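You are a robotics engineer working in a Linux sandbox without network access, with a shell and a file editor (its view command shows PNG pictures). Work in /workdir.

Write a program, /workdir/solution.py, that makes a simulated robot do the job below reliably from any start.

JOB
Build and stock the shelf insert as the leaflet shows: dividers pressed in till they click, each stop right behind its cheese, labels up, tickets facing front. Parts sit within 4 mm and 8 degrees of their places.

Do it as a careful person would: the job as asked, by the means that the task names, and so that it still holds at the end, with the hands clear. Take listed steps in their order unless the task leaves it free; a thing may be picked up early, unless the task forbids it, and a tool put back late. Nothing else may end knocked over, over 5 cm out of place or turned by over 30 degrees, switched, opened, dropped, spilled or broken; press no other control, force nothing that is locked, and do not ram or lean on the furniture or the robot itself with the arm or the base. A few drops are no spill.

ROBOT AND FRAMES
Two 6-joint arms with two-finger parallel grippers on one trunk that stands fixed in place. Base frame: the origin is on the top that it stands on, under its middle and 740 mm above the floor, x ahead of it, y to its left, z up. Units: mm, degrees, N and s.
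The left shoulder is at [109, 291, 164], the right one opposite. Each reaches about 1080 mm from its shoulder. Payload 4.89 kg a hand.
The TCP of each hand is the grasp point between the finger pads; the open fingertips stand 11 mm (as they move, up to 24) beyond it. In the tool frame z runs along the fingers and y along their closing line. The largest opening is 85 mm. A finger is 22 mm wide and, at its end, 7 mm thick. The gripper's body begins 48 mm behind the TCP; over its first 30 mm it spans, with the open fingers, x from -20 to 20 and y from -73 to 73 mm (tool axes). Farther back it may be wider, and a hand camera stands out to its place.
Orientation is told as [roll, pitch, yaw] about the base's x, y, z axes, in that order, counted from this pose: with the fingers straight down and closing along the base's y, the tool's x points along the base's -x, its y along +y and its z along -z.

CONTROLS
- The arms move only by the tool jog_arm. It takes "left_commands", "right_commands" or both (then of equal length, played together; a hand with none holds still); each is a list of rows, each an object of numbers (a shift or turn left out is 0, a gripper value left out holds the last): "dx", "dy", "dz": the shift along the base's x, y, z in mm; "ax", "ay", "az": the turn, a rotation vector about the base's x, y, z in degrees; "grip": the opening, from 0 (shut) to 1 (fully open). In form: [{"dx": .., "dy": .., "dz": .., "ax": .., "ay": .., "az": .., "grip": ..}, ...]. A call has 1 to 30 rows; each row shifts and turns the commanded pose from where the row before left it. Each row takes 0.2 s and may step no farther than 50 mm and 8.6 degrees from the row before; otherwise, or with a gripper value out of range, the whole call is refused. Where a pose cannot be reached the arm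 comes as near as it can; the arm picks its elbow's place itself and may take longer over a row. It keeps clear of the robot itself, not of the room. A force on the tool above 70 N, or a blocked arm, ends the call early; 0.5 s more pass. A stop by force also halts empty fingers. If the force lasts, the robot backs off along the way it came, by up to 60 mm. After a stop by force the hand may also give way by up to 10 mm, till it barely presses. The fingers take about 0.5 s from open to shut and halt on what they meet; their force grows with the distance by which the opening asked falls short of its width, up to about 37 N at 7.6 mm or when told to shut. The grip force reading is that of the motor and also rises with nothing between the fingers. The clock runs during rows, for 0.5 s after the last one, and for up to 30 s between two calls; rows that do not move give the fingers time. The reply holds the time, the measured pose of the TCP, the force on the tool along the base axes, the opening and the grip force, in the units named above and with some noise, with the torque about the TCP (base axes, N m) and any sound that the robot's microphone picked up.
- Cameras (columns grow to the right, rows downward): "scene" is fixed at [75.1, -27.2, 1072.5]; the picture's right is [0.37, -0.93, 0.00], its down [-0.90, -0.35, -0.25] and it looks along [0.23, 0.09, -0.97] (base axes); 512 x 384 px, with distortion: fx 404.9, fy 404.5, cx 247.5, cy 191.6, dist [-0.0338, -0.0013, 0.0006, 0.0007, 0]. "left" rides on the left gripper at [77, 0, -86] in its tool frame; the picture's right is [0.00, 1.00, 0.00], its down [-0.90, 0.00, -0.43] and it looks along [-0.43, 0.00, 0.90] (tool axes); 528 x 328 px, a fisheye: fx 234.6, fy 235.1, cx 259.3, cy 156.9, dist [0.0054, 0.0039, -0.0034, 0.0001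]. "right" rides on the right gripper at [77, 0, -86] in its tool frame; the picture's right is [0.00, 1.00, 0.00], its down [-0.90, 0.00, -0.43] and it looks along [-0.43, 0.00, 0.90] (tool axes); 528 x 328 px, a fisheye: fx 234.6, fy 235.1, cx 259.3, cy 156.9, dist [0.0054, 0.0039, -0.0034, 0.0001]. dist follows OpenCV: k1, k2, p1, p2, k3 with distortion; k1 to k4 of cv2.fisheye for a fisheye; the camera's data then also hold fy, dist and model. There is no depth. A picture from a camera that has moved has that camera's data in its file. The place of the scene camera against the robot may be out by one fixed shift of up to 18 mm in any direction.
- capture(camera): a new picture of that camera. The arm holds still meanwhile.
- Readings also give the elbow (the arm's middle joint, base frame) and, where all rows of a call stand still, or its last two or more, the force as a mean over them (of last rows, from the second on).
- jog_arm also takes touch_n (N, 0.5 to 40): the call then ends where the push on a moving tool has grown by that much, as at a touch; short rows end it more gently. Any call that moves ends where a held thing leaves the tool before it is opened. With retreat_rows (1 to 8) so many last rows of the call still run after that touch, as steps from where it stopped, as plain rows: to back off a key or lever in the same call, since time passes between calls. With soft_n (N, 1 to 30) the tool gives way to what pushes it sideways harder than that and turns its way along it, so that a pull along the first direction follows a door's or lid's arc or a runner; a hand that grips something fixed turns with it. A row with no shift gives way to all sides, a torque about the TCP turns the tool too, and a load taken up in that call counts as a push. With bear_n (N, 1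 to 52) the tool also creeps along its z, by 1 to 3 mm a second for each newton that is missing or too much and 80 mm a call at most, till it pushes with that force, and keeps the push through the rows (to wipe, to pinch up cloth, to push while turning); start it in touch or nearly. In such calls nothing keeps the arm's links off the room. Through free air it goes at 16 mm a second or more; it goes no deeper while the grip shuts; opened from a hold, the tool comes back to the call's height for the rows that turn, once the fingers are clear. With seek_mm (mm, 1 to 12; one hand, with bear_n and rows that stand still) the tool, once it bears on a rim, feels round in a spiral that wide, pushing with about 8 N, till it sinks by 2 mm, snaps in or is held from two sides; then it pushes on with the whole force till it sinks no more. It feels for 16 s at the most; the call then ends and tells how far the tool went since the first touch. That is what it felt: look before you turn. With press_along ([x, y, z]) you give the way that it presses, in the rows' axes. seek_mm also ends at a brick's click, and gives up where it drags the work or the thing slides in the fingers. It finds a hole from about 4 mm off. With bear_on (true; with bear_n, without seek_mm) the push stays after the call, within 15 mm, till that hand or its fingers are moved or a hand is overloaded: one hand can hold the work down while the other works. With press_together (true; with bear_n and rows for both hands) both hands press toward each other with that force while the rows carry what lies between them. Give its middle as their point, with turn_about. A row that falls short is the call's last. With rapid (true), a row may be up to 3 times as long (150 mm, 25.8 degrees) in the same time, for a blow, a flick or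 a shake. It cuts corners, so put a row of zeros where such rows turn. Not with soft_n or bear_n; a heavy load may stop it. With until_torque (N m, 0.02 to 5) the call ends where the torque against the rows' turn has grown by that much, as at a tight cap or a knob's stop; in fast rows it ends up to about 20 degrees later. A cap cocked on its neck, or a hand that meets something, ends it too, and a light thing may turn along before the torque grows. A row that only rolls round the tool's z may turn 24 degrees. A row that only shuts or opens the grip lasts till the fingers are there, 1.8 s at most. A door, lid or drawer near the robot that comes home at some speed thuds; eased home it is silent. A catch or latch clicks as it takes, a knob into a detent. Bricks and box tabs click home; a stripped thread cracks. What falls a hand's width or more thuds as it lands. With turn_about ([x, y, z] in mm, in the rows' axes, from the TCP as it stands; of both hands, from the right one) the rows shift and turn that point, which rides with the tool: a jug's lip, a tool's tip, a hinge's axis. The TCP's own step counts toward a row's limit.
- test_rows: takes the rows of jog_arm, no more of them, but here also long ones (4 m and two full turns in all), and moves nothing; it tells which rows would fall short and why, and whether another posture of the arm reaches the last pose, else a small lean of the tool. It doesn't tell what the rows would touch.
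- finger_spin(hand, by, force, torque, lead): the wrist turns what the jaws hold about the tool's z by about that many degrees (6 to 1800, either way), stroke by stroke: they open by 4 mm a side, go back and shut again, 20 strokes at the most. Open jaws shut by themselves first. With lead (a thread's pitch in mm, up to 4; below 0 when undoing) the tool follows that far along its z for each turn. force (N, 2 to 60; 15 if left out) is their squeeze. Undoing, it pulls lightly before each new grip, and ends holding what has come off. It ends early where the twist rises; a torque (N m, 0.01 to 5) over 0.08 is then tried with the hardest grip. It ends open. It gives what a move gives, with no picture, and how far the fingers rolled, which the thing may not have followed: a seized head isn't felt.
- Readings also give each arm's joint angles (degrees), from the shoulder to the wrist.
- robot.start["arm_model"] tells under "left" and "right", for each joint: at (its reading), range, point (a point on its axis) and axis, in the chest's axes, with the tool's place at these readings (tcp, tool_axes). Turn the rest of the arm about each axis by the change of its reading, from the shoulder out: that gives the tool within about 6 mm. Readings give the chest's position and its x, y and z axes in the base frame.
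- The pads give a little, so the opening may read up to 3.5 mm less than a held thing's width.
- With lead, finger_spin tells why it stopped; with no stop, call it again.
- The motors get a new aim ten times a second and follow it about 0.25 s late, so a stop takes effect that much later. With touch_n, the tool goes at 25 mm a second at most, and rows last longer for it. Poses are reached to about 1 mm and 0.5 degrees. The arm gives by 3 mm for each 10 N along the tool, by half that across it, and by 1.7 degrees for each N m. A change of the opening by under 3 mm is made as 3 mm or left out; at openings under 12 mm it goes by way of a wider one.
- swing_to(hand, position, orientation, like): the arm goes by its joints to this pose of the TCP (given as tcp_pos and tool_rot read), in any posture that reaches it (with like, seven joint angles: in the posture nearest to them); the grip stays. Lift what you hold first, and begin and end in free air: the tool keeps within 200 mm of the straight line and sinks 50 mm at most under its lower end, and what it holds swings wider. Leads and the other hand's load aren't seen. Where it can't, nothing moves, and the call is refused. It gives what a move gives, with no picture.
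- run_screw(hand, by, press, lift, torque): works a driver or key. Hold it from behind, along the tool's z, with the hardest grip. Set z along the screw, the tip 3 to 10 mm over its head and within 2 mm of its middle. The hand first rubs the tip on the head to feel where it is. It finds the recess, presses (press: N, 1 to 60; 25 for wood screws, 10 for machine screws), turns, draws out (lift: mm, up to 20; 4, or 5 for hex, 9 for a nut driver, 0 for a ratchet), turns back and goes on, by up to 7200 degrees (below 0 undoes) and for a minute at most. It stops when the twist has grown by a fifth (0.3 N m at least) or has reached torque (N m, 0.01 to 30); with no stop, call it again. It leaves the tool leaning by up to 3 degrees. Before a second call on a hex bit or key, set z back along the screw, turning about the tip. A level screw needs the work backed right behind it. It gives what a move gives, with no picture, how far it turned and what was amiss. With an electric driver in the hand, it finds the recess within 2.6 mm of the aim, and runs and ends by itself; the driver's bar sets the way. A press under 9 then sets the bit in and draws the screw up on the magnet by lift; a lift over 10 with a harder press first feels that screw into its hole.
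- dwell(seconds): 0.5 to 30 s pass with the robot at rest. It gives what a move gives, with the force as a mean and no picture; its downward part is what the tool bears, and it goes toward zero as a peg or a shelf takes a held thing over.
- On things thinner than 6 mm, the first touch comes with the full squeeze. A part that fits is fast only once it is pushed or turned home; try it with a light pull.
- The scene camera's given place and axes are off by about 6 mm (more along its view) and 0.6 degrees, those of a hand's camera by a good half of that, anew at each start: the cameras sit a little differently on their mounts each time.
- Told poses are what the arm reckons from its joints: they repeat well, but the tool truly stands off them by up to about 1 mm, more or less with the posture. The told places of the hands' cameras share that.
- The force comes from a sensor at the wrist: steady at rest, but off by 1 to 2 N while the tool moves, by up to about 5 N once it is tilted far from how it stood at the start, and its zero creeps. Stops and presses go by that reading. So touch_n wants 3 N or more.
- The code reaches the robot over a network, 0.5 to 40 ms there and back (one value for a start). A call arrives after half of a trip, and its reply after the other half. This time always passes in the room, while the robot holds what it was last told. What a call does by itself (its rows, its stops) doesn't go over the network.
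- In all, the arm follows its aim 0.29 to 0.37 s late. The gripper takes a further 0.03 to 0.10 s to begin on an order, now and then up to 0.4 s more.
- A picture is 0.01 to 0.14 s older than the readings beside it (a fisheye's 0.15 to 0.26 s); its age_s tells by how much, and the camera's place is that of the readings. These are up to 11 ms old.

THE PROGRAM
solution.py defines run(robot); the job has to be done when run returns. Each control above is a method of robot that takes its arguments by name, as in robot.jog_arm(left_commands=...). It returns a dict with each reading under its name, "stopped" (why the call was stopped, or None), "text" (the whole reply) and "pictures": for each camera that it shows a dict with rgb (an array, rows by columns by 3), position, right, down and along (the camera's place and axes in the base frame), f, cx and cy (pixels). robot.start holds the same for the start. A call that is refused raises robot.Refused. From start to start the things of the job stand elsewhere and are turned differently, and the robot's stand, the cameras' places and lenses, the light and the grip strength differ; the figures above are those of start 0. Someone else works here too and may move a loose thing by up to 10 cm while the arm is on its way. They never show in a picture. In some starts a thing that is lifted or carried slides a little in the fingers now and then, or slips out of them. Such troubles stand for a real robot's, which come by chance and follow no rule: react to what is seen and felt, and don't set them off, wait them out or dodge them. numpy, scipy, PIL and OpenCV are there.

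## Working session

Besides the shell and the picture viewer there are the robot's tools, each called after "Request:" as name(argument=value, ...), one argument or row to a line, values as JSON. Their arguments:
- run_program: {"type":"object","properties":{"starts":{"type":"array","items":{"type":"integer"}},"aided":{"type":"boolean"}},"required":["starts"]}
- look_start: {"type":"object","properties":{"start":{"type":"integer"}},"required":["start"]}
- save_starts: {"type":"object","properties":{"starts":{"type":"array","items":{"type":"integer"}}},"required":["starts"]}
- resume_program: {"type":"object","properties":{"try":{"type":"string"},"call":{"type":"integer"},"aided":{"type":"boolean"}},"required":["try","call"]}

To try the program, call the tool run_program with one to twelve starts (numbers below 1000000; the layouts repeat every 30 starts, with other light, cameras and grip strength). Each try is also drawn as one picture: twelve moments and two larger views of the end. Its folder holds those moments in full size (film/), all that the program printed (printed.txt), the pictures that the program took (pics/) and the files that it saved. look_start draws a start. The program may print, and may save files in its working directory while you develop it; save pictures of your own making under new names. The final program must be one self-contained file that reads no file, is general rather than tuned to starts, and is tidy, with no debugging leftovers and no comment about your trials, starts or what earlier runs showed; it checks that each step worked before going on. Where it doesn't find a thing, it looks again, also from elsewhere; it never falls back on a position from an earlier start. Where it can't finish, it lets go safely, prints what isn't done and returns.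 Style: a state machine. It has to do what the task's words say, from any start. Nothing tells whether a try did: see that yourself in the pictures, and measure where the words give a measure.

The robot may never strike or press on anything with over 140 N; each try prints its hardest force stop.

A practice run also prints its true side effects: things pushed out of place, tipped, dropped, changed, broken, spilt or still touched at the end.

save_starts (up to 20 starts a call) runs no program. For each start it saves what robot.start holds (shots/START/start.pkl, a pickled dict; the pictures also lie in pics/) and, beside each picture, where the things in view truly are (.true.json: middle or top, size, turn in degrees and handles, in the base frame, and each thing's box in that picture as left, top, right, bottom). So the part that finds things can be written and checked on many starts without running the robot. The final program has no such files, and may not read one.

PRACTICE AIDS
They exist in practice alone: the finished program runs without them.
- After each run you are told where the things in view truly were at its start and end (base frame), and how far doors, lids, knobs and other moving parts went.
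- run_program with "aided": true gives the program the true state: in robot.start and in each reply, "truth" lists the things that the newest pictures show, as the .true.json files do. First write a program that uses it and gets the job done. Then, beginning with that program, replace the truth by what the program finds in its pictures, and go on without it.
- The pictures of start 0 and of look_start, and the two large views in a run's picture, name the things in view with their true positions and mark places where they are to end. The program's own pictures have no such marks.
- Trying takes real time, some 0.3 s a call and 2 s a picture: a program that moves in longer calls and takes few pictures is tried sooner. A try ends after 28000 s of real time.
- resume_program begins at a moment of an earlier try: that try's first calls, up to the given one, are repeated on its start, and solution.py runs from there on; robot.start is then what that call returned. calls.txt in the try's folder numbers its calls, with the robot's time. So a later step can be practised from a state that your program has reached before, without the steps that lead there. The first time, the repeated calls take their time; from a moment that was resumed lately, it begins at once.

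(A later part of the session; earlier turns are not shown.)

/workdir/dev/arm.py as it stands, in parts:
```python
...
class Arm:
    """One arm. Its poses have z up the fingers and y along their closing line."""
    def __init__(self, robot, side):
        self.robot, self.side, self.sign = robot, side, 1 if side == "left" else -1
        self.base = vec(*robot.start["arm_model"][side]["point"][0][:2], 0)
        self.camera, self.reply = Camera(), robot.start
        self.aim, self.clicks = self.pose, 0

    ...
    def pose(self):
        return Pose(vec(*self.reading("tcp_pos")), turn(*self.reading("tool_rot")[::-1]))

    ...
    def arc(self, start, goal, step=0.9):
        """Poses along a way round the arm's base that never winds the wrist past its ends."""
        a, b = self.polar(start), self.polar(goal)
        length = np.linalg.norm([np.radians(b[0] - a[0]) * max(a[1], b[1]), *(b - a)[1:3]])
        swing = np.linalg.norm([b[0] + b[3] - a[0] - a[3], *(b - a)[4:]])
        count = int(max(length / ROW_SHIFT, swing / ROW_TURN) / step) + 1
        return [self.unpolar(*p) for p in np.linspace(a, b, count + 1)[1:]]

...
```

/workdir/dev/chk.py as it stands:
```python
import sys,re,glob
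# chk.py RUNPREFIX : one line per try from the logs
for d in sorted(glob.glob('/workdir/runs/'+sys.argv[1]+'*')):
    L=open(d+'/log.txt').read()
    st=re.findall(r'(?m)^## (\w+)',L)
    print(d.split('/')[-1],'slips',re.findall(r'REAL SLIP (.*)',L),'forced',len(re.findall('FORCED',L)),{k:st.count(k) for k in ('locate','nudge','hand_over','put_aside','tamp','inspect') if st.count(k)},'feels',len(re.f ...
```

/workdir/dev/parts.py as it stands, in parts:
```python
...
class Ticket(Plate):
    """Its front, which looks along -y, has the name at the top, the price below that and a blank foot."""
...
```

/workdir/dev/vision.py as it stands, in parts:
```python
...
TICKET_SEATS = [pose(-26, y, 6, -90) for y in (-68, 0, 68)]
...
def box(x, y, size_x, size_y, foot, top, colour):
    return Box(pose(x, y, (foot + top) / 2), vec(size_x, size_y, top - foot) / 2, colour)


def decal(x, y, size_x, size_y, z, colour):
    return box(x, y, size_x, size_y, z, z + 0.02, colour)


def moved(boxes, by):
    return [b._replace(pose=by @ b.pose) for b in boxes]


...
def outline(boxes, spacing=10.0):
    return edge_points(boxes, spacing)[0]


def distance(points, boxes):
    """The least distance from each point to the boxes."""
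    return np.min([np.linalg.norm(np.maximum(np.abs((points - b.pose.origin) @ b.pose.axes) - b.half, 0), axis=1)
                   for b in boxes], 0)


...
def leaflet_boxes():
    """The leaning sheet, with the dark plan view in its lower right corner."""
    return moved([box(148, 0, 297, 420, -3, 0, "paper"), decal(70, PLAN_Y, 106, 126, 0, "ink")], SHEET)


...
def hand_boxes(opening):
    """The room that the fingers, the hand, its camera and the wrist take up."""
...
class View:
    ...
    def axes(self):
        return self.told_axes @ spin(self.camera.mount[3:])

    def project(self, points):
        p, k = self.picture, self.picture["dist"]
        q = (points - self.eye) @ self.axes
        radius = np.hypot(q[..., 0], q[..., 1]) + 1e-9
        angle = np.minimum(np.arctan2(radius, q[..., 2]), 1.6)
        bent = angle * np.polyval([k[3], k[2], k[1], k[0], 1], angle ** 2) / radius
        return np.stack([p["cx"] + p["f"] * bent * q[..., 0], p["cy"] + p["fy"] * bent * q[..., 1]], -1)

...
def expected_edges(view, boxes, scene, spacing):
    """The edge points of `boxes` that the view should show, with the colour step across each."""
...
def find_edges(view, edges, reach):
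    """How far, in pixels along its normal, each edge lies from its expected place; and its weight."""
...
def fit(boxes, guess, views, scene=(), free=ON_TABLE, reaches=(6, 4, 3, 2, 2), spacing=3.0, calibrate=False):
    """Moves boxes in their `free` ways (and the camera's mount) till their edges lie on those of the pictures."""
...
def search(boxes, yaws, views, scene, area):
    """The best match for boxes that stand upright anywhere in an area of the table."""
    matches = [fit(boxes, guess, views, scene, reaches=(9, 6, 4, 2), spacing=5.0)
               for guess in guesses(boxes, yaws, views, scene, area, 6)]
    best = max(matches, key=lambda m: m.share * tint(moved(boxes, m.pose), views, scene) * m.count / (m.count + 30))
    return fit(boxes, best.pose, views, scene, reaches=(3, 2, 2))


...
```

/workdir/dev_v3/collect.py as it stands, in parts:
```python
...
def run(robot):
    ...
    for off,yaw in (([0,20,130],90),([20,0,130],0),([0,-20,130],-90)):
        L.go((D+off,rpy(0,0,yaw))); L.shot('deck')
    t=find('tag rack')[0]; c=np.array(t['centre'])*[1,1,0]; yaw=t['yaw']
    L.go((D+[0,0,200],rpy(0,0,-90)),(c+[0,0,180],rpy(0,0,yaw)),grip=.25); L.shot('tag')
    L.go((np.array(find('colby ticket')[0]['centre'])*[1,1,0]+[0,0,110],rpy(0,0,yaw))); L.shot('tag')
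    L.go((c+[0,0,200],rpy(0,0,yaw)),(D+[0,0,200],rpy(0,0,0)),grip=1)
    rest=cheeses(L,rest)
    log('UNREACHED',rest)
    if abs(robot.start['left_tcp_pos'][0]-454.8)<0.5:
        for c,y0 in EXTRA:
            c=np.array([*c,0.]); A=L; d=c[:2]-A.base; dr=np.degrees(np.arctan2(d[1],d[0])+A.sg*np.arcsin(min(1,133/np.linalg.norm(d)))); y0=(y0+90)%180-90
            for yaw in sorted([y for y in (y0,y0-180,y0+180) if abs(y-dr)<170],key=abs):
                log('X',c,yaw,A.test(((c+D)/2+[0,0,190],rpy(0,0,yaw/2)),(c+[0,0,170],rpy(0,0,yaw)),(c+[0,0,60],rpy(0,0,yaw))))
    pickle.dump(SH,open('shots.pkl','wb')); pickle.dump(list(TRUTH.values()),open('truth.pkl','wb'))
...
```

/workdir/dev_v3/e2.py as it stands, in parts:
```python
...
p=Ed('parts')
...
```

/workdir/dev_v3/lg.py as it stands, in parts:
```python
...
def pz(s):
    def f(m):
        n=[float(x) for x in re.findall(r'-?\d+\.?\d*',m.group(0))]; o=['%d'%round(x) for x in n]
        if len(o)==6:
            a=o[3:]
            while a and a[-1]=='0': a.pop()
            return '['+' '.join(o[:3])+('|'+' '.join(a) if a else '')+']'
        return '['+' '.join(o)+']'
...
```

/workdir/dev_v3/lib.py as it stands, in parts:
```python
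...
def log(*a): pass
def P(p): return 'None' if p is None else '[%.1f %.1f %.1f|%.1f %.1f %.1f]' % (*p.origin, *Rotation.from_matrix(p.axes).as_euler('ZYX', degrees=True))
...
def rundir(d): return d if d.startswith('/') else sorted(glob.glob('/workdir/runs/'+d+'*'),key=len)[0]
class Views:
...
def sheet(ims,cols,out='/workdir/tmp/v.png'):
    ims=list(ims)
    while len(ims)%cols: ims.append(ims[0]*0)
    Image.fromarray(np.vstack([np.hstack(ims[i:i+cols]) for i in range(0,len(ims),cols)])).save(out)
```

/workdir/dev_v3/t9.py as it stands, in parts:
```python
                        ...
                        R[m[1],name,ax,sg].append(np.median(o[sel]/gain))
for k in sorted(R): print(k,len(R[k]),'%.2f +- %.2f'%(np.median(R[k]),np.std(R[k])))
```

Request:
run_program(
  starts=[21,27,28,11,26,46,55,30],
)

```text
start 21: the program ran to its end; ended at 726 s after 459 calls; force stops 0; side effects: none; picture: runs/018_start21/film.png
truly, at the start (base frame, mm): lane stop middle [443.0, 206.0, 40.0], turned -83.0 degrees; colby ticket middle [400.0, 132.0, 27.0], turned -83.0 degrees; colby block middle [454.0, -365.0, 30.0], turned 1.0 degrees; lane stop middle [451.0, 138.0, 40.0], turned -83.0 degrees; havarti ticket middle [408.0, 64.0, 27.0], turned -83.0 degrees; havarti block middle [377.0, -441.0, 30.0], turned -3.0 degrees; lane stop middle [460.0, 71.0, 40.0], turned -83.0 degrees; pesto jack ticket middle [391.0, 199.0, 27.0], turned -83.0 degrees; pesto jack block middle [479.0, -245.0, 30.0], turned -24.0 degrees; lane divider middle [225.0, 168.0, 29.0], turned -64.0 degrees; lane divider middle [241.0, 134.0, 29.0], turned -64.0 degrees; lane divider middle [258.0, 100.0, 29.0], turned -64.0 degrees; lane divider middle [275.0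, 66.0, 29.0], turned -64.0 degrees; shelf insert leaflet middle [674.0, -246.0, 133.0], turned -91.0 degrees; shelf deck middle [344.0, -140.0, 13.0], turned -90.0 degrees; tag rack middle [426.0, 135.0, 9.0], turned -83.0 degrees
truly, at the end (base frame, mm): lane stop middle [373.0, -76.0, 41.0], turned -90.0 degrees; colby ticket middle [269.0, -75.0, 28.0], turned -90.0 degrees; colby block middle [330.0, -75.0, 48.0], turned 0.0 degrees; lane stop middle [397.0, -139.0, 41.0], turned -90.0 degrees; havarti ticket middle [268.0, -139.0, 28.0], turned -90.0 degrees; havarti block middle [343.0, -140.0, 48.0], turned 0.0 degrees; lane stop middle [348.0, -203.0, 41.0], turned -90.0 degrees; pesto jack ticket middle [270.0, -203.0, 28.0], turned -90.0 degrees; pesto jack block middle [318.0, -204.0, 48.0], turned -1.0 degrees; lane divider middle [354.0, -43.0, 30.0], turned -90.0 degrees; lane divider middle [354.0, -107.0, 30.0], turned -90.0 degrees; lane divider middle [354.0, -171.0, 30.0], turned -90.0 degrees; lane divider middle [354.0, -235.0, 30.0], turned -90.0 degrees; shelf deck middle [343.0, -139.0, 13.0], turned -90.0 degrees; divider rack middle [249.0, 118.0, 8.0], turned -64.0 degrees; shelf insert leaflet middle [674.0, -246.0, 133.0], turned -91.0 degrees
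The shelf insert is built and stocked.

start 27: the program ran to its end; ended at 725 s after 434 calls; force stops 0; side effects: none; picture: runs/018_start27/film.png
truly, at the start (base frame, mm): lane stop middle [519.0, 224.0, 40.0], turned -72.0 degrees; colby ticket middle [490.0, 144.0, 27.0], turned -72.0 degrees; colby block middle [279.0, -411.0, 30.0], turned -24.0 degrees; lane stop middle [540.0, 159.0, 40.0], turned -72.0 degrees; havarti ticket middle [511.0, 79.0, 27.0], turned -72.0 degrees; havarti block middle [476.0, -239.0, 30.0], turned 86.0 degrees; lane stop middle [561.0, 94.0, 40.0], turned -72.0 degrees; pesto jack ticket middle [470.0, 208.0, 27.0], turned -72.0 degrees; pesto jack block middle [404.0, -372.0, 30.0], turned 3.0 degrees; lane divider middle [277.0, 141.0, 29.0], turned -55.0 degrees; lane divider middle [299.0, 109.0, 29.0], turned -55.0 degrees; lane divider middle [320.0, 78.0, 29.0], turned -55.0 degrees; lane divider middle [342.0, 47.0, 29.0], turned -55.0 degrees; shelf insert leaflet middle [658.0, -249.0, 133.0], turned -93.0 degrees; tag rack middle [515.0, 151.0, 9.0], turned -72.0 degrees; shelf deck middle [344.0, -140.0, 13.0], turned -90.0 degrees
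truly, at the end (base frame, mm): lane stop middle [373.0, -77.0, 41.0], turned -90.0 degrees; colby ticket middle [270.0, -76.0, 28.0], turned -90.0 degrees; colby block middle [331.0, -77.0, 48.0], turned 0.0 degrees; lane stop middle [398.0, -141.0, 41.0], turned -90.0 degrees; havarti ticket middle [270.0, -139.0, 28.0], turned -90.0 degrees; havarti block middle [343.0, -140.0, 48.0], turned 0.0 degrees; lane stop middle [348.0, -204.0, 41.0], turned -90.0 degrees; pesto jack ticket middle [269.0, -205.0, 28.0], turned -90.0 degrees; pesto jack block middle [318.0, -205.0, 48.0], turned -1.0 degrees; lane divider middle [355.0, -44.0, 30.0], turned -90.0 degrees; lane divider middle [355.0, -108.0, 30.0], turned -90.0 degrees; lane divider middle [355.0, -172.0, 30.0], turned -90.0 degrees; lane divider middle [355.0, -236.0, 30.0], turned -90.0 degrees; shelf deck middle [344.0, -140.0, 13.0], turned -90.0 degrees; divider rack middle [309.0, 95.0, 8.0], turned -55.0 degrees; shelf insert leaflet middle [658.0, -249.0, 133.0], turned -93.0 degrees
The shelf insert is built and stocked.

start 28: the program ran to its end; ended at 731 s after 428 calls; force stops 0; side effects: none; picture: runs/018_start28/film.png
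truly, at the start (base frame, mm): lane stop middle [482.0, 172.0, 40.0], turned -75.0 degrees; colby ticket middle [450.0, 93.0, 27.0], turned -75.0 degrees; colby block middle [219.0, -415.0, 30.0], turned 179.0 degrees; lane stop middle [500.0, 106.0, 40.0], turned -75.0 degrees; havarti ticket middle [468.0, 27.0, 27.0], turned -75.0 degrees; havarti block middle [481.0, -437.0, 30.0], turned -47.0 degrees; lane stop middle [518.0, 41.0, 40.0], turned -75.0 degrees; pesto jack ticket middle [432.0, 158.0, 27.0], turned -75.0 degrees; pesto jack block middle [497.0, -163.0, 30.0], turned 60.0 degrees; lane divider middle [295.0, 158.0, 29.0], turned -122.0 degrees; lane divider middle [275.0, 126.0, 29.0], turned -122.0 degrees; lane divider middle [254.0, 94.0, 29.0], turned -122.0 degrees; lane divider middle [234.0, 62.0, 29.0], turned -122.0 degrees; shelf insert leaflet middle [681.0, -112.0, 133.0], turned -91.0 degrees; shelf deck middle [344.0, -140.0, 13.0], turned -90.0 degrees; tag rack middle [475.0, 100.0, 9.0], turned -75.0 degrees
truly, at the end (base frame, mm): lane stop middle [373.0, -77.0, 41.0], turned -90.0 degrees; colby ticket middle [270.0, -76.0, 28.0], turned -90.0 degrees; colby block middle [331.0, -78.0, 48.0], turned 0.0 degrees; lane stop middle [398.0, -141.0, 41.0], turned -90.0 degrees; havarti ticket middle [270.0, -140.0, 28.0], turned -90.0 degrees; havarti block middle [345.0, -141.0, 48.0], turned 1.0 degrees; lane stop middle [349.0, -204.0, 41.0], turned -90.0 degrees; pesto jack ticket middle [270.0, -204.0, 28.0], turned -90.0 degrees; pesto jack block middle [319.0, -206.0, 48.0], turned -2.0 degrees; lane divider middle [355.0, -44.0, 30.0], turned -90.0 degrees; lane divider middle [355.0, -108.0, 30.0], turned -90.0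 degrees; lane divider middle [355.0, -172.0, 30.0], turned -90.0 degrees; lane divider middle [355.0, -236.0, 30.0], turned -90.0 degrees; shelf deck middle [344.0, -141.0, 13.0], turned -90.0 degrees; divider rack middle [265.0, 110.0, 8.0], turned -122.0 degrees; shelf insert leaflet middle [681.0, -112.0, 133.0], turned -91.0 degrees
The shelf insert is built and stocked.

start 11: the program ran to its end; ended at 706 s after 443 calls; force stops 0; side effects: none; picture: runs/018_start11/film.png
truly, at the start (base frame, mm): lane stop middle [535.0, 213.0, 40.0], turned -96.0 degrees; colby ticket middle [476.0, 151.0, 27.0], turned -96.0 degrees; lane stop middle [528.0, 145.0, 40.0], turned -96.0 degrees; havarti ticket middle [468.0, 84.0, 27.0], turned -96.0 degrees; havarti block middle [451.0, -352.0, 30.0], turned -155.0 degrees; lane stop middle [520.0, 78.0, 40.0], turned -96.0 degrees; pesto jack ticket middle [484.0, 219.0, 27.0], turned -96.0 degrees; pesto jack block middle [303.0, -378.0, 30.0], turned -61.0 degrees; lane divider middle [297.0, 176.0, 29.0], turned -88.0 degrees; lane divider middle [298.0, 138.0, 29.0], turned -88.0 degrees; lane divider middle [299.0, 100.0, 29.0], turned -88.0 degrees; lane divider middle [301.0, 62.0, 29.0], turned -88.0 degrees; shelf insert leaflet middle [648.0, -243.0, 133.0], turned -93.0 degrees; tag rack middle [502.0, 148.0, 9.0], turned -96.0 degrees; shelf deck middle [344.0, -140.0, 13.0], turned -90.0 degrees
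truly, at the end (base frame, mm): lane stop middle [373.0, -75.0, 41.0], turned -90.0 degrees; colby ticket middle [270.0, -76.0, 28.0], turned -90.0 degrees; colby block middle [330.0, -75.0, 48.0], turned 1.0 degrees; lane stop middle [397.0, -140.0, 41.0], turned -90.0 degrees; havarti ticket middle [270.0, -139.0, 28.0], turned -90.0 degrees; havarti block middle [344.0, -140.0, 48.0], turned -180.0 degrees; lane stop middle [348.0, -203.0, 41.0], turned -90.0 degrees; pesto jack ticket middle [270.0, -204.0, 28.0], turned -90.0 degrees; pesto jack block middle [318.0, -204.0, 48.0], turned -1.0 degrees; lane divider middle [354.0, -44.0, 30.0], turned -90.0 degrees; lane divider middle [355.0, -108.0, 30.0], turned -90.0 degrees; lane divider middle [355.0, -172.0, 30.0], turned -90.0 degrees; lane divider middle [355.0, -236.0, 30.0], turned -90.0 degrees; shelf deck middle [344.0, -140.0, 13.0], turned -90.0 degrees; shelf insert leaflet middle [648.0, -243.0, 133.0], turned -93.0 degrees; divider rack middle [299.0, 120.0, 8.0], turned -88.0 degrees
The shelf insert is built and stocked.

start 26: the program ran to its end; ended at 650 s after 425 calls; force stops 0; side effects: none; picture: runs/018_start26/film.png
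truly, at the start (base frame, mm): lane stop middle [532.0, 137.0, 40.0], turned -95.0 degrees; colby ticket middle [475.0, 74.0, 27.0], turned -95.0 degrees; colby block middle [492.0, -164.0, 30.0], turned 151.0 degrees; lane stop middle [527.0, 69.0, 40.0], turned -95.0 degrees; havarti ticket middle [469.0, 6.0, 27.0], turned -95.0 degrees; havarti block middle [438.0, -326.0, 30.0], turned -156.0 degrees; lane stop middle [521.0, 2.0, 40.0], turned -95.0 degrees; pesto jack ticket middle [480.0, 141.0, 27.0], turned -95.0 degrees; lane divider middle [228.0, 142.0, 29.0], turned -75.0 degrees; lane divider middle [237.0, 105.0, 29.0], turned -75.0 degrees; lane divider middle [247.0, 69.0, 29.0], turned -75.0 degrees; lane divider middle [257.0, 32.0, 29.0], turned -75.0 degrees; shelf insert leaflet middle [674.0, -221.0, 133.0], turned -87.0 degrees; tag rack middle [501.0, 72.0, 9.0], turned -95.0 degrees; shelf deck middle [344.0, -140.0, 13.0], turned -90.0 degrees; divider rack middle [242.0, 87.0, 8.0], turned -75.0 degrees
truly, at the end (base frame, mm): lane stop middle [373.0, -76.0, 41.0], turned -90.0 degrees; colby ticket middle [270.0, -76.0, 28.0], turned -90.0 degrees; colby block middle [492.0, -164.0, 30.0], turned 151.0 degrees; lane stop middle [398.0, -140.0, 41.0], turned -90.0 degrees; havarti ticket middle [270.0, -140.0, 28.0], turned -90.0 degrees; havarti block middle [438.0, -326.0, 30.0], turned -156.0 degrees; lane stop middle [348.0, -204.0, 41.0], turned -90.0 degrees; pesto jack ticket middle [271.0, -204.0, 28.0], turned -90.0 degrees; pesto jack block middle [178.0, -474.0, 30.0], turned 54.0 degrees; lane divider middle [355.0, -44.0, 30.0], turned -90.0 degrees; lane divider middle [355.0, -108.0, 30.0], turned -90.0 degrees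; lane divider middle [355.0, -172.0, 30.0], turned -90.0 degrees; lane divider middle [355.0, -236.0, 30.0], turned -90.0 degrees; tag rack middle [496.0, 72.0, 9.0], turned -96.0 degrees; divider rack middle [242.0, 88.0, 8.0], turned -75.0 degrees; shelf deck middle [344.0, -140.0, 13.0], turned -90.0 degrees
Stopped: the pesto was not found
Not done: pesto, colby, havarti

start 46: the program ran to its end; ended at 705 s after 432 calls; force stops 0; side effects: none; picture: runs/018_start46/film.png
truly, at the start (base frame, mm): lane stop middle [515.0, 213.0, 40.0], turned -100.0 degrees; colby ticket middle [452.0, 155.0, 27.0], turned -100.0 degrees; colby block middle [492.0, -208.0, 30.0], turned -9.0 degrees; lane stop middle [503.0, 146.0, 40.0], turned -100.0 degrees; havarti ticket middle [440.0, 88.0, 27.0], turned -100.0 degrees; havarti block middle [410.0, -321.0, 30.0], turned 80.0 degrees; lane stop middle [491.0, 79.0, 40.0], turned -100.0 degrees; pesto jack ticket middle [464.0, 222.0, 27.0], turned -100.0 degrees; pesto jack block middle [266.0, -345.0, 30.0], turned 69.0 degrees; lane divider middle [264.0, 149.0, 29.0], turned -55.0 degrees; lane divider middle [286.0, 118.0, 29.0], turned -55.0 degrees; lane divider middle [308.0, 87.0, 29.0], turned -55.0 degrees; lane divider middle [330.0, 56.0, 29.0], turned -55.0 degrees; shelf insert leaflet middle [663.0, -246.0, 133.0], turned -90.0 degrees; shelf deck middle [344.0, -140.0, 13.0], turned -90.0 degrees; tag rack middle [477.0, 151.0, 9.0], turned -100.0 degrees
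truly, at the end (base frame, mm): lane stop middle [373.0, -77.0, 41.0], turned -90.0 degrees; colby ticket middle [270.0, -77.0, 28.0], turned -90.0 degrees; colby block middle [330.0, -76.0, 48.0], turned 0.0 degrees; lane stop middle [398.0, -140.0, 41.0], turned -90.0 degrees; havarti ticket middle [270.0, -140.0, 28.0], turned -90.0 degrees; havarti block middle [343.0, -139.0, 48.0], turned 0.0 degrees; lane stop middle [348.0, -204.0, 41.0], turned -90.0 degrees; pesto jack ticket middle [269.0, -204.0, 28.0], turned -90.0 degrees; pesto jack block middle [318.0, -204.0, 48.0], turned -179.0 degrees; lane divider middle [355.0, -44.0, 30.0], turned -90.0 degrees; lane divider middle [355.0, -108.0, 30.0], turned -90.0 degrees; lane divider middle [355.0, -172.0, 30.0], turned -90.0 degrees; lane divider middle [355.0, -236.0, 30.0], turned -90.0 degrees; shelf deck middle [344.0, -140.0, 13.0], turned -90.0 degrees; divider rack middle [296.0, 103.0, 8.0], turned -54.0 degrees; shelf insert leaflet middle [663.0, -246.0, 133.0], turned -90.0 degrees
The shelf insert is built and stocked.

start 55: the program ran to its end; ended at 776 s after 463 calls; force stops 0; side effects: none; picture: runs/018_start55/film.png
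truly, at the start (base frame, mm): lane stop middle [504.0, 329.0, 40.0], turned -86.0 degrees; colby ticket middle [456.0, 257.0, 27.0], turned -86.0 degrees; colby block middle [354.0, -213.0, 30.0], turned -94.0 degrees; lane stop middle [508.0, 261.0, 40.0], turned -86.0 degrees; havarti ticket middle [461.0, 190.0, 27.0], turned -86.0 degrees; havarti block middle [442.0, -288.0, 30.0], turned -93.0 degrees; lane stop middle [512.0, 193.0, 40.0], turned -86.0 degrees; pesto jack ticket middle [452.0, 325.0, 27.0], turned -86.0 degrees; pesto jack block middle [187.0, -222.0, 30.0], turned -61.0 degrees; lane divider middle [293.0, 254.0, 29.0], turned -106.0 degrees; lane divider middle [283.0, 218.0, 29.0], turned -106.0 degrees; lane divider middle [272.0, 181.0, 29.0], turned -106.0 degrees; lane divider middle [261.0, 145.0, 29.0], turned -106.0 degrees; shelf insert leaflet middle [642.0, -216.0, 133.0], turned -97.0 degrees; shelf deck middle [344.0, -40.0, 13.0], turned -90.0 degrees; tag rack middle [482.0, 259.0, 9.0], turned -86.0 degrees
truly, at the end (base frame, mm): lane stop middle [373.0, 24.0, 41.0], turned -90.0 degrees; colby ticket middle [269.0, 25.0, 28.0], turned -90.0 degrees; colby block middle [331.0, 25.0, 48.0], turned -179.0 degrees; lane stop middle [398.0, -41.0, 41.0], turned -90.0 degrees; havarti ticket middle [271.0, -39.0, 28.0], turned -90.0 degrees; havarti block middle [345.0, -39.0, 48.0], turned -180.0 degrees; lane stop middle [348.0, -104.0, 41.0], turned -90.0 degrees; pesto jack ticket middle [269.0, -103.0, 28.0], turned -90.0 degrees; pesto jack block middle [319.0, -104.0, 48.0], turned 0.0 degrees; lane divider middle [355.0, 56.0, 30.0], turned -90.0 degrees; lane divider middle [355.0, -8.0, 30.0], turned -90.0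 degrees; lane divider middle [355.0, -72.0, 30.0], turned -90.0 degrees; lane divider middle [355.0, -136.0, 30.0], turned -90.0 degrees; shelf deck middle [344.0, -40.0, 13.0], turned -90.0 degrees; divider rack middle [277.0, 200.0, 8.0], turned -106.0 degrees; shelf insert leaflet middle [642.0, -216.0, 133.0], turned -97.0 degrees
The shelf insert is built and stocked.

start 30: the program ran to its end; ended at 688 s after 442 calls; force stops 0; side effects: none; picture: runs/018_start30/film.png
truly, at the start (base frame, mm): lane stop middle [410.0, 297.0, 40.0], turned -73.0 degrees; colby ticket middle [380.0, 217.0, 27.0], turned -73.0 degrees; colby block middle [259.0, -302.0, 30.0], turned 56.0 degrees; lane stop middle [429.0, 232.0, 40.0], turned -73.0 degrees; havarti ticket middle [399.0, 151.0, 27.0], turned -73.0 degrees; havarti block middle [456.0, -190.0, 30.0], turned 78.0 degrees; lane stop middle [449.0, 166.0, 40.0], turned -73.0 degrees; pesto jack ticket middle [360.0, 282.0, 27.0], turned -73.0 degrees; pesto jack block middle [190.0, -453.0, 30.0], turned 88.0 degrees; lane divider middle [209.0, 219.0, 29.0], turned -76.0 degrees; lane divider middle [218.0, 182.0, 29.0], turned -76.0 degrees; lane divider middle [227.0, 145.0, 29.0], turned -76.0 degrees; lane divider middle [236.0, 108.0, 29.0], turned -76.0 degrees; shelf insert leaflet middle [632.0, -154.0, 133.0], turned -91.0 degrees; tag rack middle [404.0, 224.0, 9.0], turned -73.0 degrees
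truly, at the end (base frame, mm): lane stop middle [323.0, -25.0, 41.0], turned -90.0 degrees; colby ticket middle [220.0, -26.0, 28.0], turned -90.0 degrees; colby block middle [282.0, -25.0, 48.0], turned 0.0 degrees; lane stop middle [348.0, -89.0, 41.0], turned -90.0 degrees; havarti ticket middle [219.0, -90.0, 28.0], turned -90.0 degrees; havarti block middle [295.0, -89.0, 48.0], turned 0.0 degrees; lane stop middle [298.0, -153.0, 41.0], turned -90.0 degrees; pesto jack ticket middle [220.0, -154.0, 28.0], turned -90.0 degrees; pesto jack block middle [269.0, -152.0, 48.0], turned -180.0 degrees; lane divider middle [304.0, 7.0, 30.0], turned -90.0 degrees; lane divider middle [305.0, -57.0, 30.0], turned -90.0 degrees; lane divider middle [305.0, -121.0, 30.0], turned -90.0 degrees; lane divider middle [305.0, -185.0, 30.0], turned -90.0 degrees; shelf deck middle [294.0, -89.0, 13.0], turned -90.0 degrees; divider rack middle [223.0, 164.0, 8.0], turned -76.0 degrees; shelf insert leaflet middle [636.0, -149.0, 133.0], turned -92.0 degrees
The shelf insert is built and stocked.
```

```bash
cd /workdir; python3 dev/chk.py 018; for s in 21 27 28 11 26 46 55 30; do echo == $s; python3 dev/lg.py 018_start$s 'LOCATE|ASIDE|at [0-9-]*,' 900 | grep -v "^1[34] : *$" | grep -v "^   INSPECT" ; done
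```

```text
018_start11 slips [] forced 0 {'locate': 1, 'put_aside': 1, 'inspect': 1} feels 14 cpu 39 | The shelf insert is built and stocked.
018_start21 slips ['divider'] forced 0 {'locate': 1, 'inspect': 1} feels 26 cpu 37 | The shelf insert is built and stocked.
018_start26 slips [] forced 0 {'locate': 1} feels 16 cpu 52 | Stopped: the pesto was not found / Not done: pesto, colby, havarti
018_start27 slips [] forced 0 {'inspect': 1} feels 23 cpu 33 | The shelf insert is built and stocked.
018_start28 slips [] forced 0 {'inspect': 1} feels 22 cpu 33 | The shelf insert is built and stocked.
018_start30 slips [] forced 0 {'locate': 1, 'put_aside': 1, 'inspect': 1} feels 14 cpu 38 | The shelf insert is built and stocked.
018_start46 slips [] forced 0 {'locate': 1, 'inspect': 1} feels 15 cpu 42 | The shelf insert is built and stocked.
018_start55 slips [] forced 0 {'locate': 2, 'inspect': 2} feels 19 cpu 44 | The shelf insert is built and stocked.
== 21
1 divider: plan L [258 100 52|26] s0 w4.7 REAL SLIP 
   LOCATE guess [268 83 44] ver [2 0 2] 0.91 585
4 divider: plan L [224 169 52|26] s0 w4.7 hold [0 0] at 10,0,-0,1 pressed 1 ver [0 -1 2|0 0 -1] 0.88 216
9 havarti ticket: plan L [404 63 52|-83] s0 w3.3 hold [0 0] at 11,-0,11,10,0 ver [0 -2 4|1 0 -1] 0.6 85
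10 colby ticket: plan L [397 129 52|-83] s0 w3.3 hold [0 0] at 11,-0,11,11,11,11,-0 ver [1 -4 3|2 -2 -4] 0.88 80
== 27
0 divider: plan L [343 47 52|35] s0 w4.7 hold [1 0] at 11,-0,0,11,1 pressed 1 ver [0 -2 2|0 0 -3] 0.75 230
9 colby ticket: plan L [489 142 52|-72] s0 w3.3 hold [0 0] at 10,-0,11,11,10,11,-0 ver [0 -5 3|0 0 -6] 0.85 87
== 28
3 divider: plan L [295 159 52|-32] s0 w4.7 hold [1 0] at 11,-0,-0,1 pressed 1 ver [0 -1 2|0 0 -1] 0.87 228
9 colby ticket: plan L [449 92 52|-76] s0 w3.3 hold [0 0] at 11,0,11,10,11,11,0 ver [0 -4 2|1 -1 -4] 0.9 88
== 11
11 colby: plan L [173 -353 45|-146 -15] s1 w71.0 
   PUT_ASIDE aside [490 390 0|-57] [494 393 46|-147 -15] at 0 
   LOCATE guess [490 390 30] #0 loc [490 391 0|124] 0.71 1283 c0.95 m0.31
== 26
9 colby ticket: plan L [474 74 52|-96] s0 w3.3 hold [0 0] at 11,-0,10,11,11,11,0 ver [0 -4 1|0 -1 -6] 0.96 93
10 pesto: plan L [189 -456 52|-124 -45] s1 w53.0 
   LOCATE guess [178 -474 30] guess [-26 -698 29] #1 loc [-56 -784 19|-158 -2 81] 0.05 949 c-0.86 m0.007 guess [-76 -709 28] #2 loc [-113 -772 56|-57 -2 -180] 0.04 743 c-0.76 m0.007 guess [-21 -653 27] #3 loc [-107 -715 90|89 -8 95] 0.07 597 c0.0 m0.012
== 46
9 colby ticket: plan L [451 154 52|-100] s0 w3.3 hold [0 0] at 11,-0,-0 ver [1 -3 2|0 -2 -4] 0.84 85
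10 pesto: plan L [266 -344 61|-111] s0 w53.0 nofit pesto 
   LOCATE guess [322 -291 34] #1 loc [323 -292 0|74] 0.68 999 c0.91 m0.32
== 55
9 colby ticket: plan L [456 257 52|-86] s0 w3.3 hold [0 0] at 10,0,10,10,10,11,-0 ver [0 -1 1|1 -1 -1] 0.91 85
12 havarti: plan R [443 -288 70|86] s0 w53.0 nofit havarti 
   LOCATE guess [498 -271 30] #1 loc [496 -273 0|86] 0.91 1029 c0.8 m0.612
   LOCATE guess [271 25 7] ver [0 -1 1|0 0 2] 0.84 355
== 30
10 pesto: plan L [194 -452 50|-179 -15] s1 w46.0 
   PUT_ASIDE aside [550 270 0|-46] [554 274 50|-136 -15] at 0 
   LOCATE guess [551 270 30] #0 loc [551 270 0|134] 0.84 1061 c0.96 m0.559
```

```bash
cd /workdir; awk '/## approach pesto *cpu/{f=1} f{print}' runs/018_start26/log.txt | cut -c1-260 | head -40; grep "spot" runs/018_start26/log.txt; echo; awk '/## approach pesto *cpu/{f=1} f{print}' runs/018_start30/log.txt | cut -c1-200 | head -36 | tail -26
```

```text
## approach pesto cpu 28
plan pesto left [189.1 -456.0 52.0|-124.2 -45.0 0.0] steps 1 cost 2 width 53.0 [22.0 0.0 52.0|180.0 -45.0 0.0]
   jog l 12  [215.8 -414.2 121.7|-124.7 -44.9 0.3] w 69.3 0.0 F [-0.4, 0.5, -1.1] t 506.1 
   jog l 3  [217.7 -415.7 101.9|-124.7 -44.9 0.4] w 69.3 0.0 F [-0.5, -0.9, -0.7] t 507.3 
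   jog l 3 {'touch_n': 10} [217.2 -414.5 102.0|-124.7 -44.9 0.4] w 69.3 0.0 F [-0.4, -1.0, -0.4] t 508.6 
   look 62 l
refit pesto [1.3 0.5 0.0|-0.6 0.0 0.0] 0.92 165
   jog l 3 {'touch_n': 10} [206.3 -433.4 79.9|-125.2 -44.9 0.3] w 69.3 0.1 F [-1.3, -0.1, -0.9] t 510.9 
   look 63 l
refit pesto [0.0 0.1 0.0|-0.6 0.0 0.0] 0.67 154
## grasp pesto cpu 29
   jog l 4 {'touch_n': 8} [206.4 -433.4 80.0|-125.2 -44.9 0.3] w 69.3 0.1 F [-1.4, 0.0, -0.9] t 511.9 left hand out of reach, approached as far as the arm can: row 1 (row 1: the arm would meet the robot's body; short by 5.0 mm and 0.0 degrees)
   jog l 3  [207.5 -433.1 79.8|-125.5 -45.2 0.0] w 69.3 0.0 F [-0.2, 0.2, -0.7] t 513.2 
## locate pesto cpu 29
   jog l 4  [207.2 -432.2 129.6|-125.5 -45.2 0.0] w 69.3 0.2 F [-0.9, -0.7, -1.5] t 514.6 
   jog l 3  [207.2 -432.2 129.5|-125.5 -45.2 0.0] w 85.3 0.1 F [-0.6, -0.8, -1.6] t 516.1 
guess pesto [ 178.07 -473.61   30.  ]
   jog l 5  [207.2 -432.5 239.7|-125.5 -45.2 0.0] w 85.3 0.1 F [-0.9, -0.4, -1.1] t 517.9 
   jog l 30  [379.1 100.1 350.5|90.2 0.0 0.0] w 85.3 0.2 F [0.1, 0.1, -0.4] t 524.7 
   jog l 2  [379.3 100.1 350.5|90.1 -0.1 0.0] w 85.3 0.1 F [0.1, 0.2, -0.4] t 525.7 
   look 64 l
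   jog l 7  [379.4 -70.2 350.6|90.1 -0.1 0.0] w 85.3 0.0 F [-0.2, 0.6, -0.1] t 527.9 
   look 65 l
   jog l 7  [379.7 -240.2 350.5|90.1 -0.1 0.0] w 85.3 0.0 F [0.1, 1.7, -0.2] t 530.0 
   look 66 l
refit deck [-0.1 0.7 0.0|-0.1 0.0 0.0] 0.81 3715
refit divider rack [3.2 2.1 0.0|0.3 0.0 0.0] 0.71 748
refit tag rack [-1.5 -0.4 0.0|0.1 0.0 0.0] 0.53 901
refit colby [-0.1 0.3 0.0|-0.3 0.0 0.0] 0.73 427
guess pesto [ -26.18 -698.32   28.7 ]
   jog l 9  [269.3 -12.1 330.1|96.0 0.0 0.0] w 85.3 0.1 F [0.4, -0.1, -0.2] t 534.8 
   jog l 18  [473.4 493.1 349.3|28.4 -0.1 -0.1] w 85.3 0.0 F [-0.1, 0.1, -0.5] t 539.1 
   jog l 30  [-338.8 754.1 328.9|155.2 -0.3 -0.2] w 85.3 0.1 F [-0.3, 0.4, -0.5] t 545.9 
   jog l 2  [-338.6 754.1 328.8|155.1 -0.4 -0.1] w 85.3 0.1 F [-0.3, 0.3, -0.3] t 547.0 
   jog r 30  [488.0 -477.4 346.4|-25.6 0.1 -0.1] w 85.3 0.1 F [0.0, 0.1, 0.3] t 553.7 
   jog r 6  [473.4 -347.3 349.6|-8.4 0.2 0.4] w 85.3 0.0 F [0.5, -0.3, -0.4] t 555.6 
   jog r 9  [343.8 -139.3 299.7|-0.2 0.2 0.3] w 85.3 0.1 F [0.3, -0.1, 0.3] t 558.0 
   jog r 30  [100.0 -746.1 147.1|142.3 0.1 0.3] w 85.3 0.0 F [0.4, -0.1, -0.2] t 564.8 
   jog r 7  [-18.1 -726.7 120.9|105.8 0.0 0.1] w 85.3 0.0 F [1.0, -0.2, 0.0] t 566.8 
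   look 67 r
spot deck [344.2 -137.6 0.0|-0.4 0.0 0.0] 0.71 3813
spot leaflet [675.5 -220.4 0.0|2.5 0.0 0.0] 0.6 1339
spot divider rack [242.1 86.8 0.0|15.0 0.0 0.0] 0.72 1879
spot tag rack [500.3 71.6 0.0|-4.9 0.0 0.0] 0.69 1881
spot pesto [176.7 -474.2 0.0|55.8 0.0 0.0] 0.66 183
spot havarti [437.4 -326.5 0.0|23.7 0.0 0.0] 0.95 406
spot colby [492.4 -164.0 0.0|150.7 0.0 0.0] 0.62 658

## grasp pesto cpu 28
   jog l 4 {'touch_n': 8} [195.4 -451.7 49.9|178.7 -15.1 -0.1] w 62.1 0.0 F [0.2, -0.2, 0.5] t 486.2 
   jog l 3  [195.4 -451.7 50.1|179.2 -15.0 0.0] w 46.1 39.5 F [0.1, 0.5, 0.3] t 488.2 
take True 46.1
   jog l 3  [195.3 -451.6 65.2|179.2 -15.0 -0.1] w 46.1 39.6 F [0.4, 0.1, -1.7] t 489.4 
   jog l 4  [195.4 -451.2 126.9|179.2 -15.0 -0.1] w 46.1 39.4 F [0.3, -0.2, -1.9] t 490.5 left hand out of reach, approached as far as the arm can: row 2 (row 2: the arm would meet the other arm; shor
## put_aside pesto cpu 29
   jog l 3  [195.3 -451.3 127.8|179.2 -15.0 -0.1] w 46.1 39.6 F [0.3, 0.1, -1.9] t 491.3 left hand out of reach, approached as far as the arm can: row 1 (row 1: the arm would meet the other arm; short
aside [550.0 270.0 0.0|-45.8 0.0 -0.0] [553.8 273.7 50.1|-135.8 -15.0 -0.0]
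   jog l 29  [553.5 273.0 146.5|-135.8 -15.1 -0.1] w 46.1 39.6 F [0.3, 0.0, -1.9] t 497.8 
   jog l 4  [553.1 273.5 75.2|-135.9 -15.1 -0.1] w 46.1 38.7 F [0.8, 0.2, -1.5] t 499.2 
   jog l 4  [554.2 273.3 74.8|-135.9 -15.1 -0.1] w 46.1 39.3 F [0.6, -0.1, -1.3] t 500.6 
   jog l 13 {'touch_n': 5} [554.4 273.1 50.5|-135.9 -15.1 -0.1] w 46.1 38.9 F [-0.2, 0.2, 0.0] t 503.3 stopped in row 11 (left hand): the force on the tool changed by as much as was asked; the command
at [0.7 -0.0 0.4|-0.1 0.1 -0.1]
   jog l 3  [554.4 273.2 50.5|-135.9 -15.1 -0.1] w 62.4 0.1 F [-0.1, 0.2, 0.4] t 504.7 
   jog l 4  [567.3 285.6 118.0|-135.8 -15.1 -0.1] w 62.4 0.1 F [-0.1, 0.4, 0.3] t 506.1 
## locate pesto cpu 29
   jog l 3  [567.2 285.8 129.7|-135.9 -15.1 -0.1] w 62.4 0.1 F [-0.2, -0.1, -0.8] t 507.3 
   jog l 3  [567.2 285.8 129.6|-135.9 -15.1 -0.1] w 85.2 0.1 F [-0.3, -0.2, -0.2] t 508.7 
guess pesto [550.58 269.55  30.41]
   jog l 5  [566.2 294.8 120.8|-122.4 0.1 0.1] w 85.2 0.0 F [0.1, -0.3, 0.2] t 510.3 
   look 64 l
   jog l 13  [527.5 289.6 120.3|-42.3 -0.1 0.2] w 85.2 0.1 F [0.1, -0.2, 0.1] t 513.6 
   look 65 l
   jog l 14  [526.0 251.3 120.9|38.0 0.1 -0.0] w 85.2 0.1 F [-0.2, 0.2, -0.1] t 517.0 
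   look 66 l
```

```bash
cd /workdir/dev; cat > t21.py <<'EOF'
from lib import *
class R: start={'arm_model':{'left':{'point':[[60,420,0]]}},'left_tcp_pos':[195.3,-451.3,127.8],'left_tool_rot':[0,-15,179.2]}
a=Arm(R,'left'); L=moved(leaflet_boxes(),pose(632,-154,0,-1))
for h in a.arc(a.aim,pose(553.5,273,146.5,-135.8,-15.1))[8:20]: print(P(h),distance(outline(moved(hand_boxes(46),h)),L).min().round(1))
V=Views('018_start21'); T=open(rundir('018_start21')+'/log.txt').read()
ims=[]
for name in ('pesto','havarti','colby'):
    s=T[T.index('## approach %s ticket'%name):]; idx=[int(x) for x in re.findall(r'look (\d+)',s)[:2]]
    for i in idx:
        v=V[i]; rack=[box(0,0,84,210,0,17,'rack')]; m=fit(rack,pose(425,135,0,7),[v]); im=cv2.resize(np.ascontiguousarray(v.picture['rgb']),None,fx=2,fy=2,interpolation=cv2.INTER_CUBIC)
        e=expected_edges(v,moved(rack,m.pose),[],3.0)
        for q in v.project(e.points): cv2.circle(im,tuple(np.rint(2*q+0.5).astype(int)),0,(255,0,0),-1)
        print(name,i,P(m.pose),m.share); ims.append(im[:560,268:788])
sheet(ims[0::2]+ims[1::2],3)
EOF
python3 t21.py; awk '/## approach .* ticket/{f=1} f&&/^refit tag/{print} /## approach pesto *cpu/{exit}' ../runs/018_start21/log.txt
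```

```text
[443.8 -235.4 134.0|-166.5 -15.0 0.0] 57.8
[463.5 -207.3 134.7|-164.9 -15.0 -0.0] 41.1
[481.5 -178.8 135.4|-163.2 -15.0 0.0] 26.1
[497.8 -150.0 136.1|-161.6 -15.0 0.0] 12.6
[512.5 -120.8 136.8|-160.0 -15.0 0.0] 0.8
[525.6 -91.4 137.5|-158.3 -15.1 0.0] 0.0
[536.9 -61.8 138.2|-156.7 -15.1 0.0] 0.0
[546.7 -32.3 138.9|-155.0 -15.1 0.0] 0.0
[554.8 -2.7 139.6|-153.3 -15.1 0.0] 0.9
[561.3 26.7 140.3|-151.6 -15.1 0.0] 0.0
[566.3 55.9 141.0|-149.9 -15.1 0.0] 0.0
[569.7 84.8 141.7|-148.2 -15.1 0.0] 0.0
pesto 57 [423.9 134.2 0.0|6.6 0.0 0.0] 0.6783399185933319
pesto 58 [423.5 133.9 0.0|6.9 0.0 0.0] 0.6174662085788982
havarti 62 [422.4 133.1 0.0|7.0 0.0 0.0] 0.5585372455652906
havarti 63 [422.3 132.7 0.0|8.1 0.0 0.0] 0.6544611038620911
colby 67 [423.0 135.6 0.0|7.8 0.0 0.0] 0.520375838813573
colby 68 [422.8 135.8 0.0|7.9 0.0 0.0] 0.5627387037019285
refit tag rack [-1.3 0.0 0.0|-0.2 0.0 0.0] 0.67 306
refit tag rack [-1.2 -0.3 0.0|-0.7 0.0 0.0] 0.67 258
refit tag rack [0.6 -0.7 0.0|0.7 0.0 0.0] 0.74 238
refit tag rack [-0.1 -0.2 0.0|0.1 0.0 0.0] 0.73 226
refit tag rack [-0.1 2.7 0.0|0.3 0.0 0.0] 0.72 212
refit tag rack [0.1 0.1 0.0|-0.2 0.0 0.0] 0.68 203
```

View /workdir/tmp/v.png

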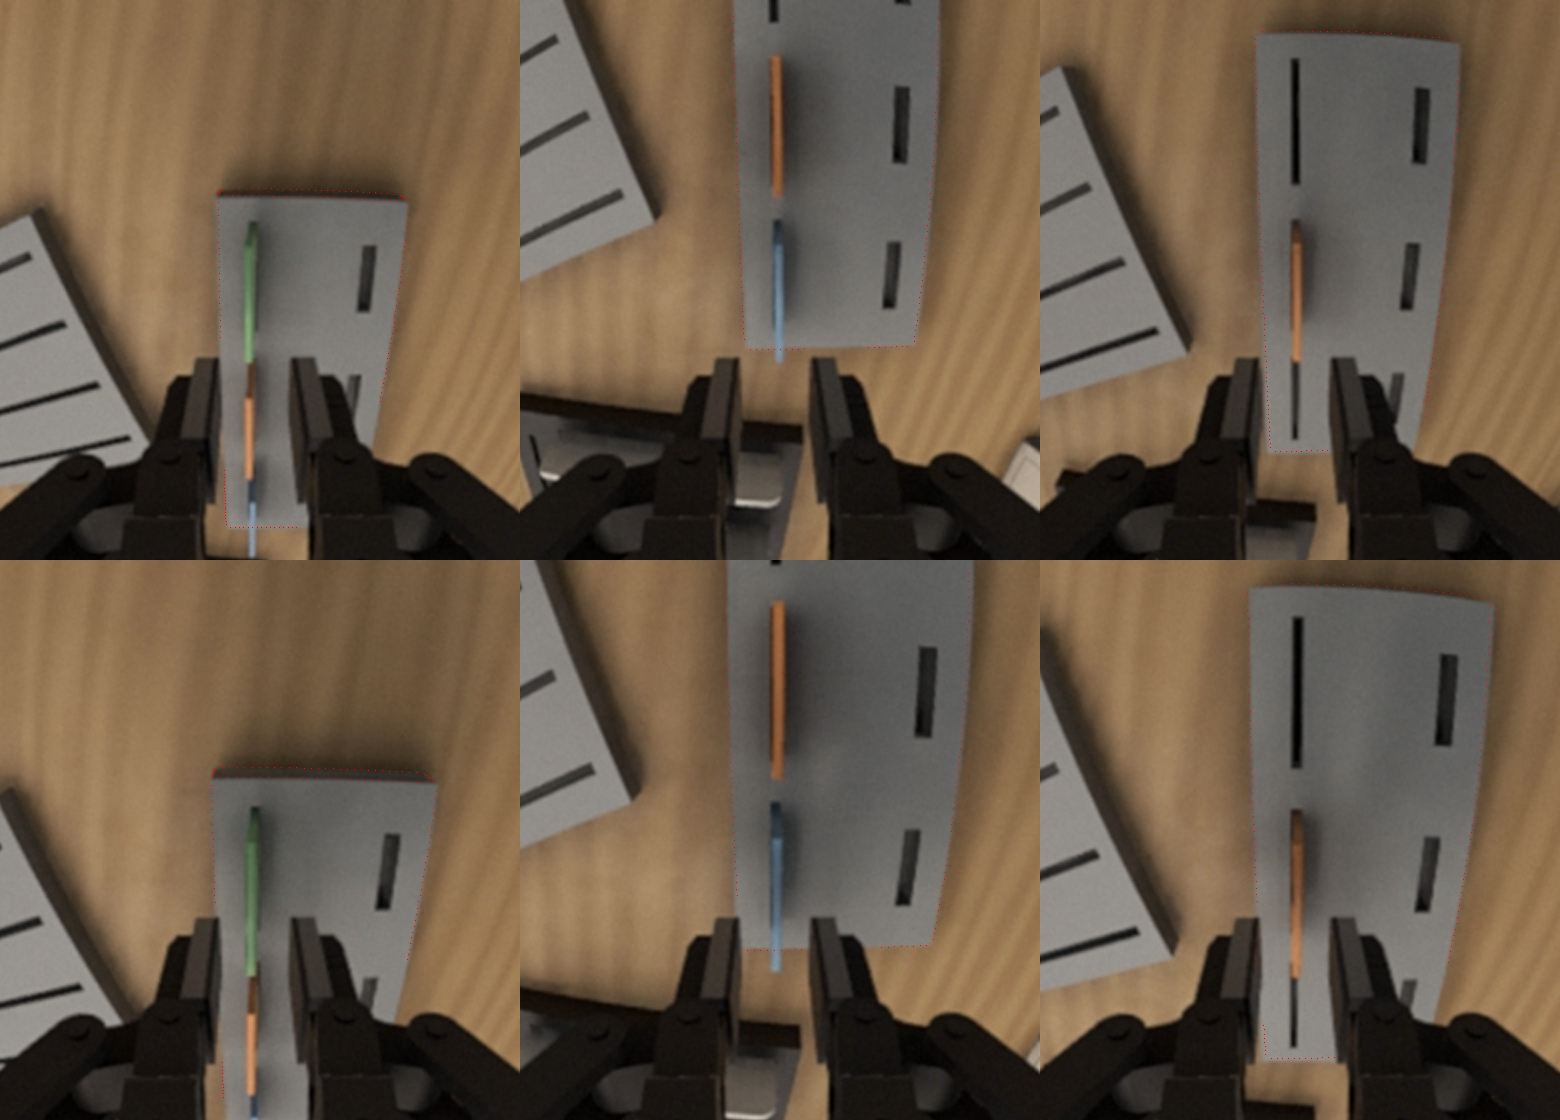

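```bash
cd /workdir/dev; cat > t22.py <<'EOF'
from lib import *
from multiprocessing import Pool
def resid(boxes,p,views,scene=()):
    out=[]
    for v in views:
        e=expected_edges(v,moved(boxes,p),list(scene),2.0)
        if len(e.points)==0: continue
        o,w=find_edges(v,e,4); L=(e.points-p.origin)@p.axes
        for ax in range(2):
            s=np.sum((v.project(e.points+0.1*p.axes[:,ax])-v.project(e.points))*e.normals,1)/0.1
            t=np.sum((v.project(e.points+0.1*p.axes[:,1-ax])-v.project(e.points))*e.normals,1)/0.1
            k=(np.abs(s)>4*np.abs(t))&(w>0.5)
            out+=[(ax,round(l[ax],1),round(l[2]),d) for l,d in zip(L[k],(o/s)[k])]
    return out
def one(r):
    V=Views(r); T=open(rundir(r)+'/log.txt').read()
    s=T[T.index('## approach colby ticket'):]; idx=[int(x) for x in re.findall(r'look (\d+)',s)[:2]]
    g=[float(x) for x in re.findall(r'-?\d+\.?\d*',re.search(r'spot tag rack (\[.*?\])',T).group(1))]
    rack=[box(0,0,84,210,0,17,'rack')]+[decal(x,y,a,b,17,'slot') for y in(-68,0,68) for x,a,b in((-26,4.4,51.7),(26,7.4,31.7))]+moved(Ticket('colby').boxes,TICKET_SEATS[1])
    vs=[V[i] for i in idx]; m=fit(rack,pose(g[0],g[1],0,g[3]),vs,reaches=(12,9,6,4,3,2))
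    return resid(rack,m.pose,vs) if m.share>0.5 else []
R=sum(Pool(4).map(one,[os.path.basename(d) for d in glob.glob('/workdir/runs/018_*')]),[])
D={}
for a,c,z,d in R: D.setdefault((a,float(c),z),[]).append(d)
for k in sorted(D):
    if len(D[k])>12: print(k,len(D[k]),'%.2f +- %.2f'%(np.median(D[k]),np.std(D[k])))
EOF
python3 t22.py
```

```text
(0, -42.0, 17) 1034 -0.58 +- 0.57
(0, -28.2, 17) 996 0.52 +- 0.60
(0, -27.7, 48) 154 -0.27 +- 0.48
(0, -27.6, 48) 196 -0.20 +- 0.28
(0, -24.4, 48) 168 0.04 +- 0.48
(0, -24.3, 48) 182 0.19 +- 0.31
(0, -23.8, 17) 923 -0.77 +- 0.71
(0, 22.3, 17) 449 1.04 +- 0.46
(0, 29.7, 17) 507 -0.27 +- 0.44
(0, 42.0, 17) 1169 1.23 +- 0.58
(1, -105.0, 17) 249 -2.65 +- 0.69
(1, -93.9, 17) 16 -1.97 +- 0.35
(1, -52.2, 17) 13 -1.17 +- 0.47
(1, -52.1, 17) 13 -1.75 +- 0.52
(1, -25.0, 48) 28 -2.35 +- 0.47
(1, -15.9, 17) 30 -1.57 +- 0.32
(1, -15.8, 17) 26 -1.63 +- 0.41
(1, 15.8, 17) 20 -1.40 +- 0.34
(1, 15.9, 17) 36 -0.71 +- 0.40
(1, 25.0, 48) 28 -1.45 +- 0.36
(1, 25.9, 17) 16 -0.92 +- 0.20
(1, 42.1, 17) 16 -1.77 +- 0.63
(1, 52.1, 17) 28 -1.42 +- 0.42
(1, 52.2, 17) 28 -1.53 +- 0.72
(1, 83.8, 17) 24 -0.81 +- 0.47
(1, 83.9, 17) 32 -0.52 +- 0.45
(1, 93.9, 17) 18 -0.94 +- 0.61
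(1, 105.0, 17) 588 0.13 +- 0.36
```

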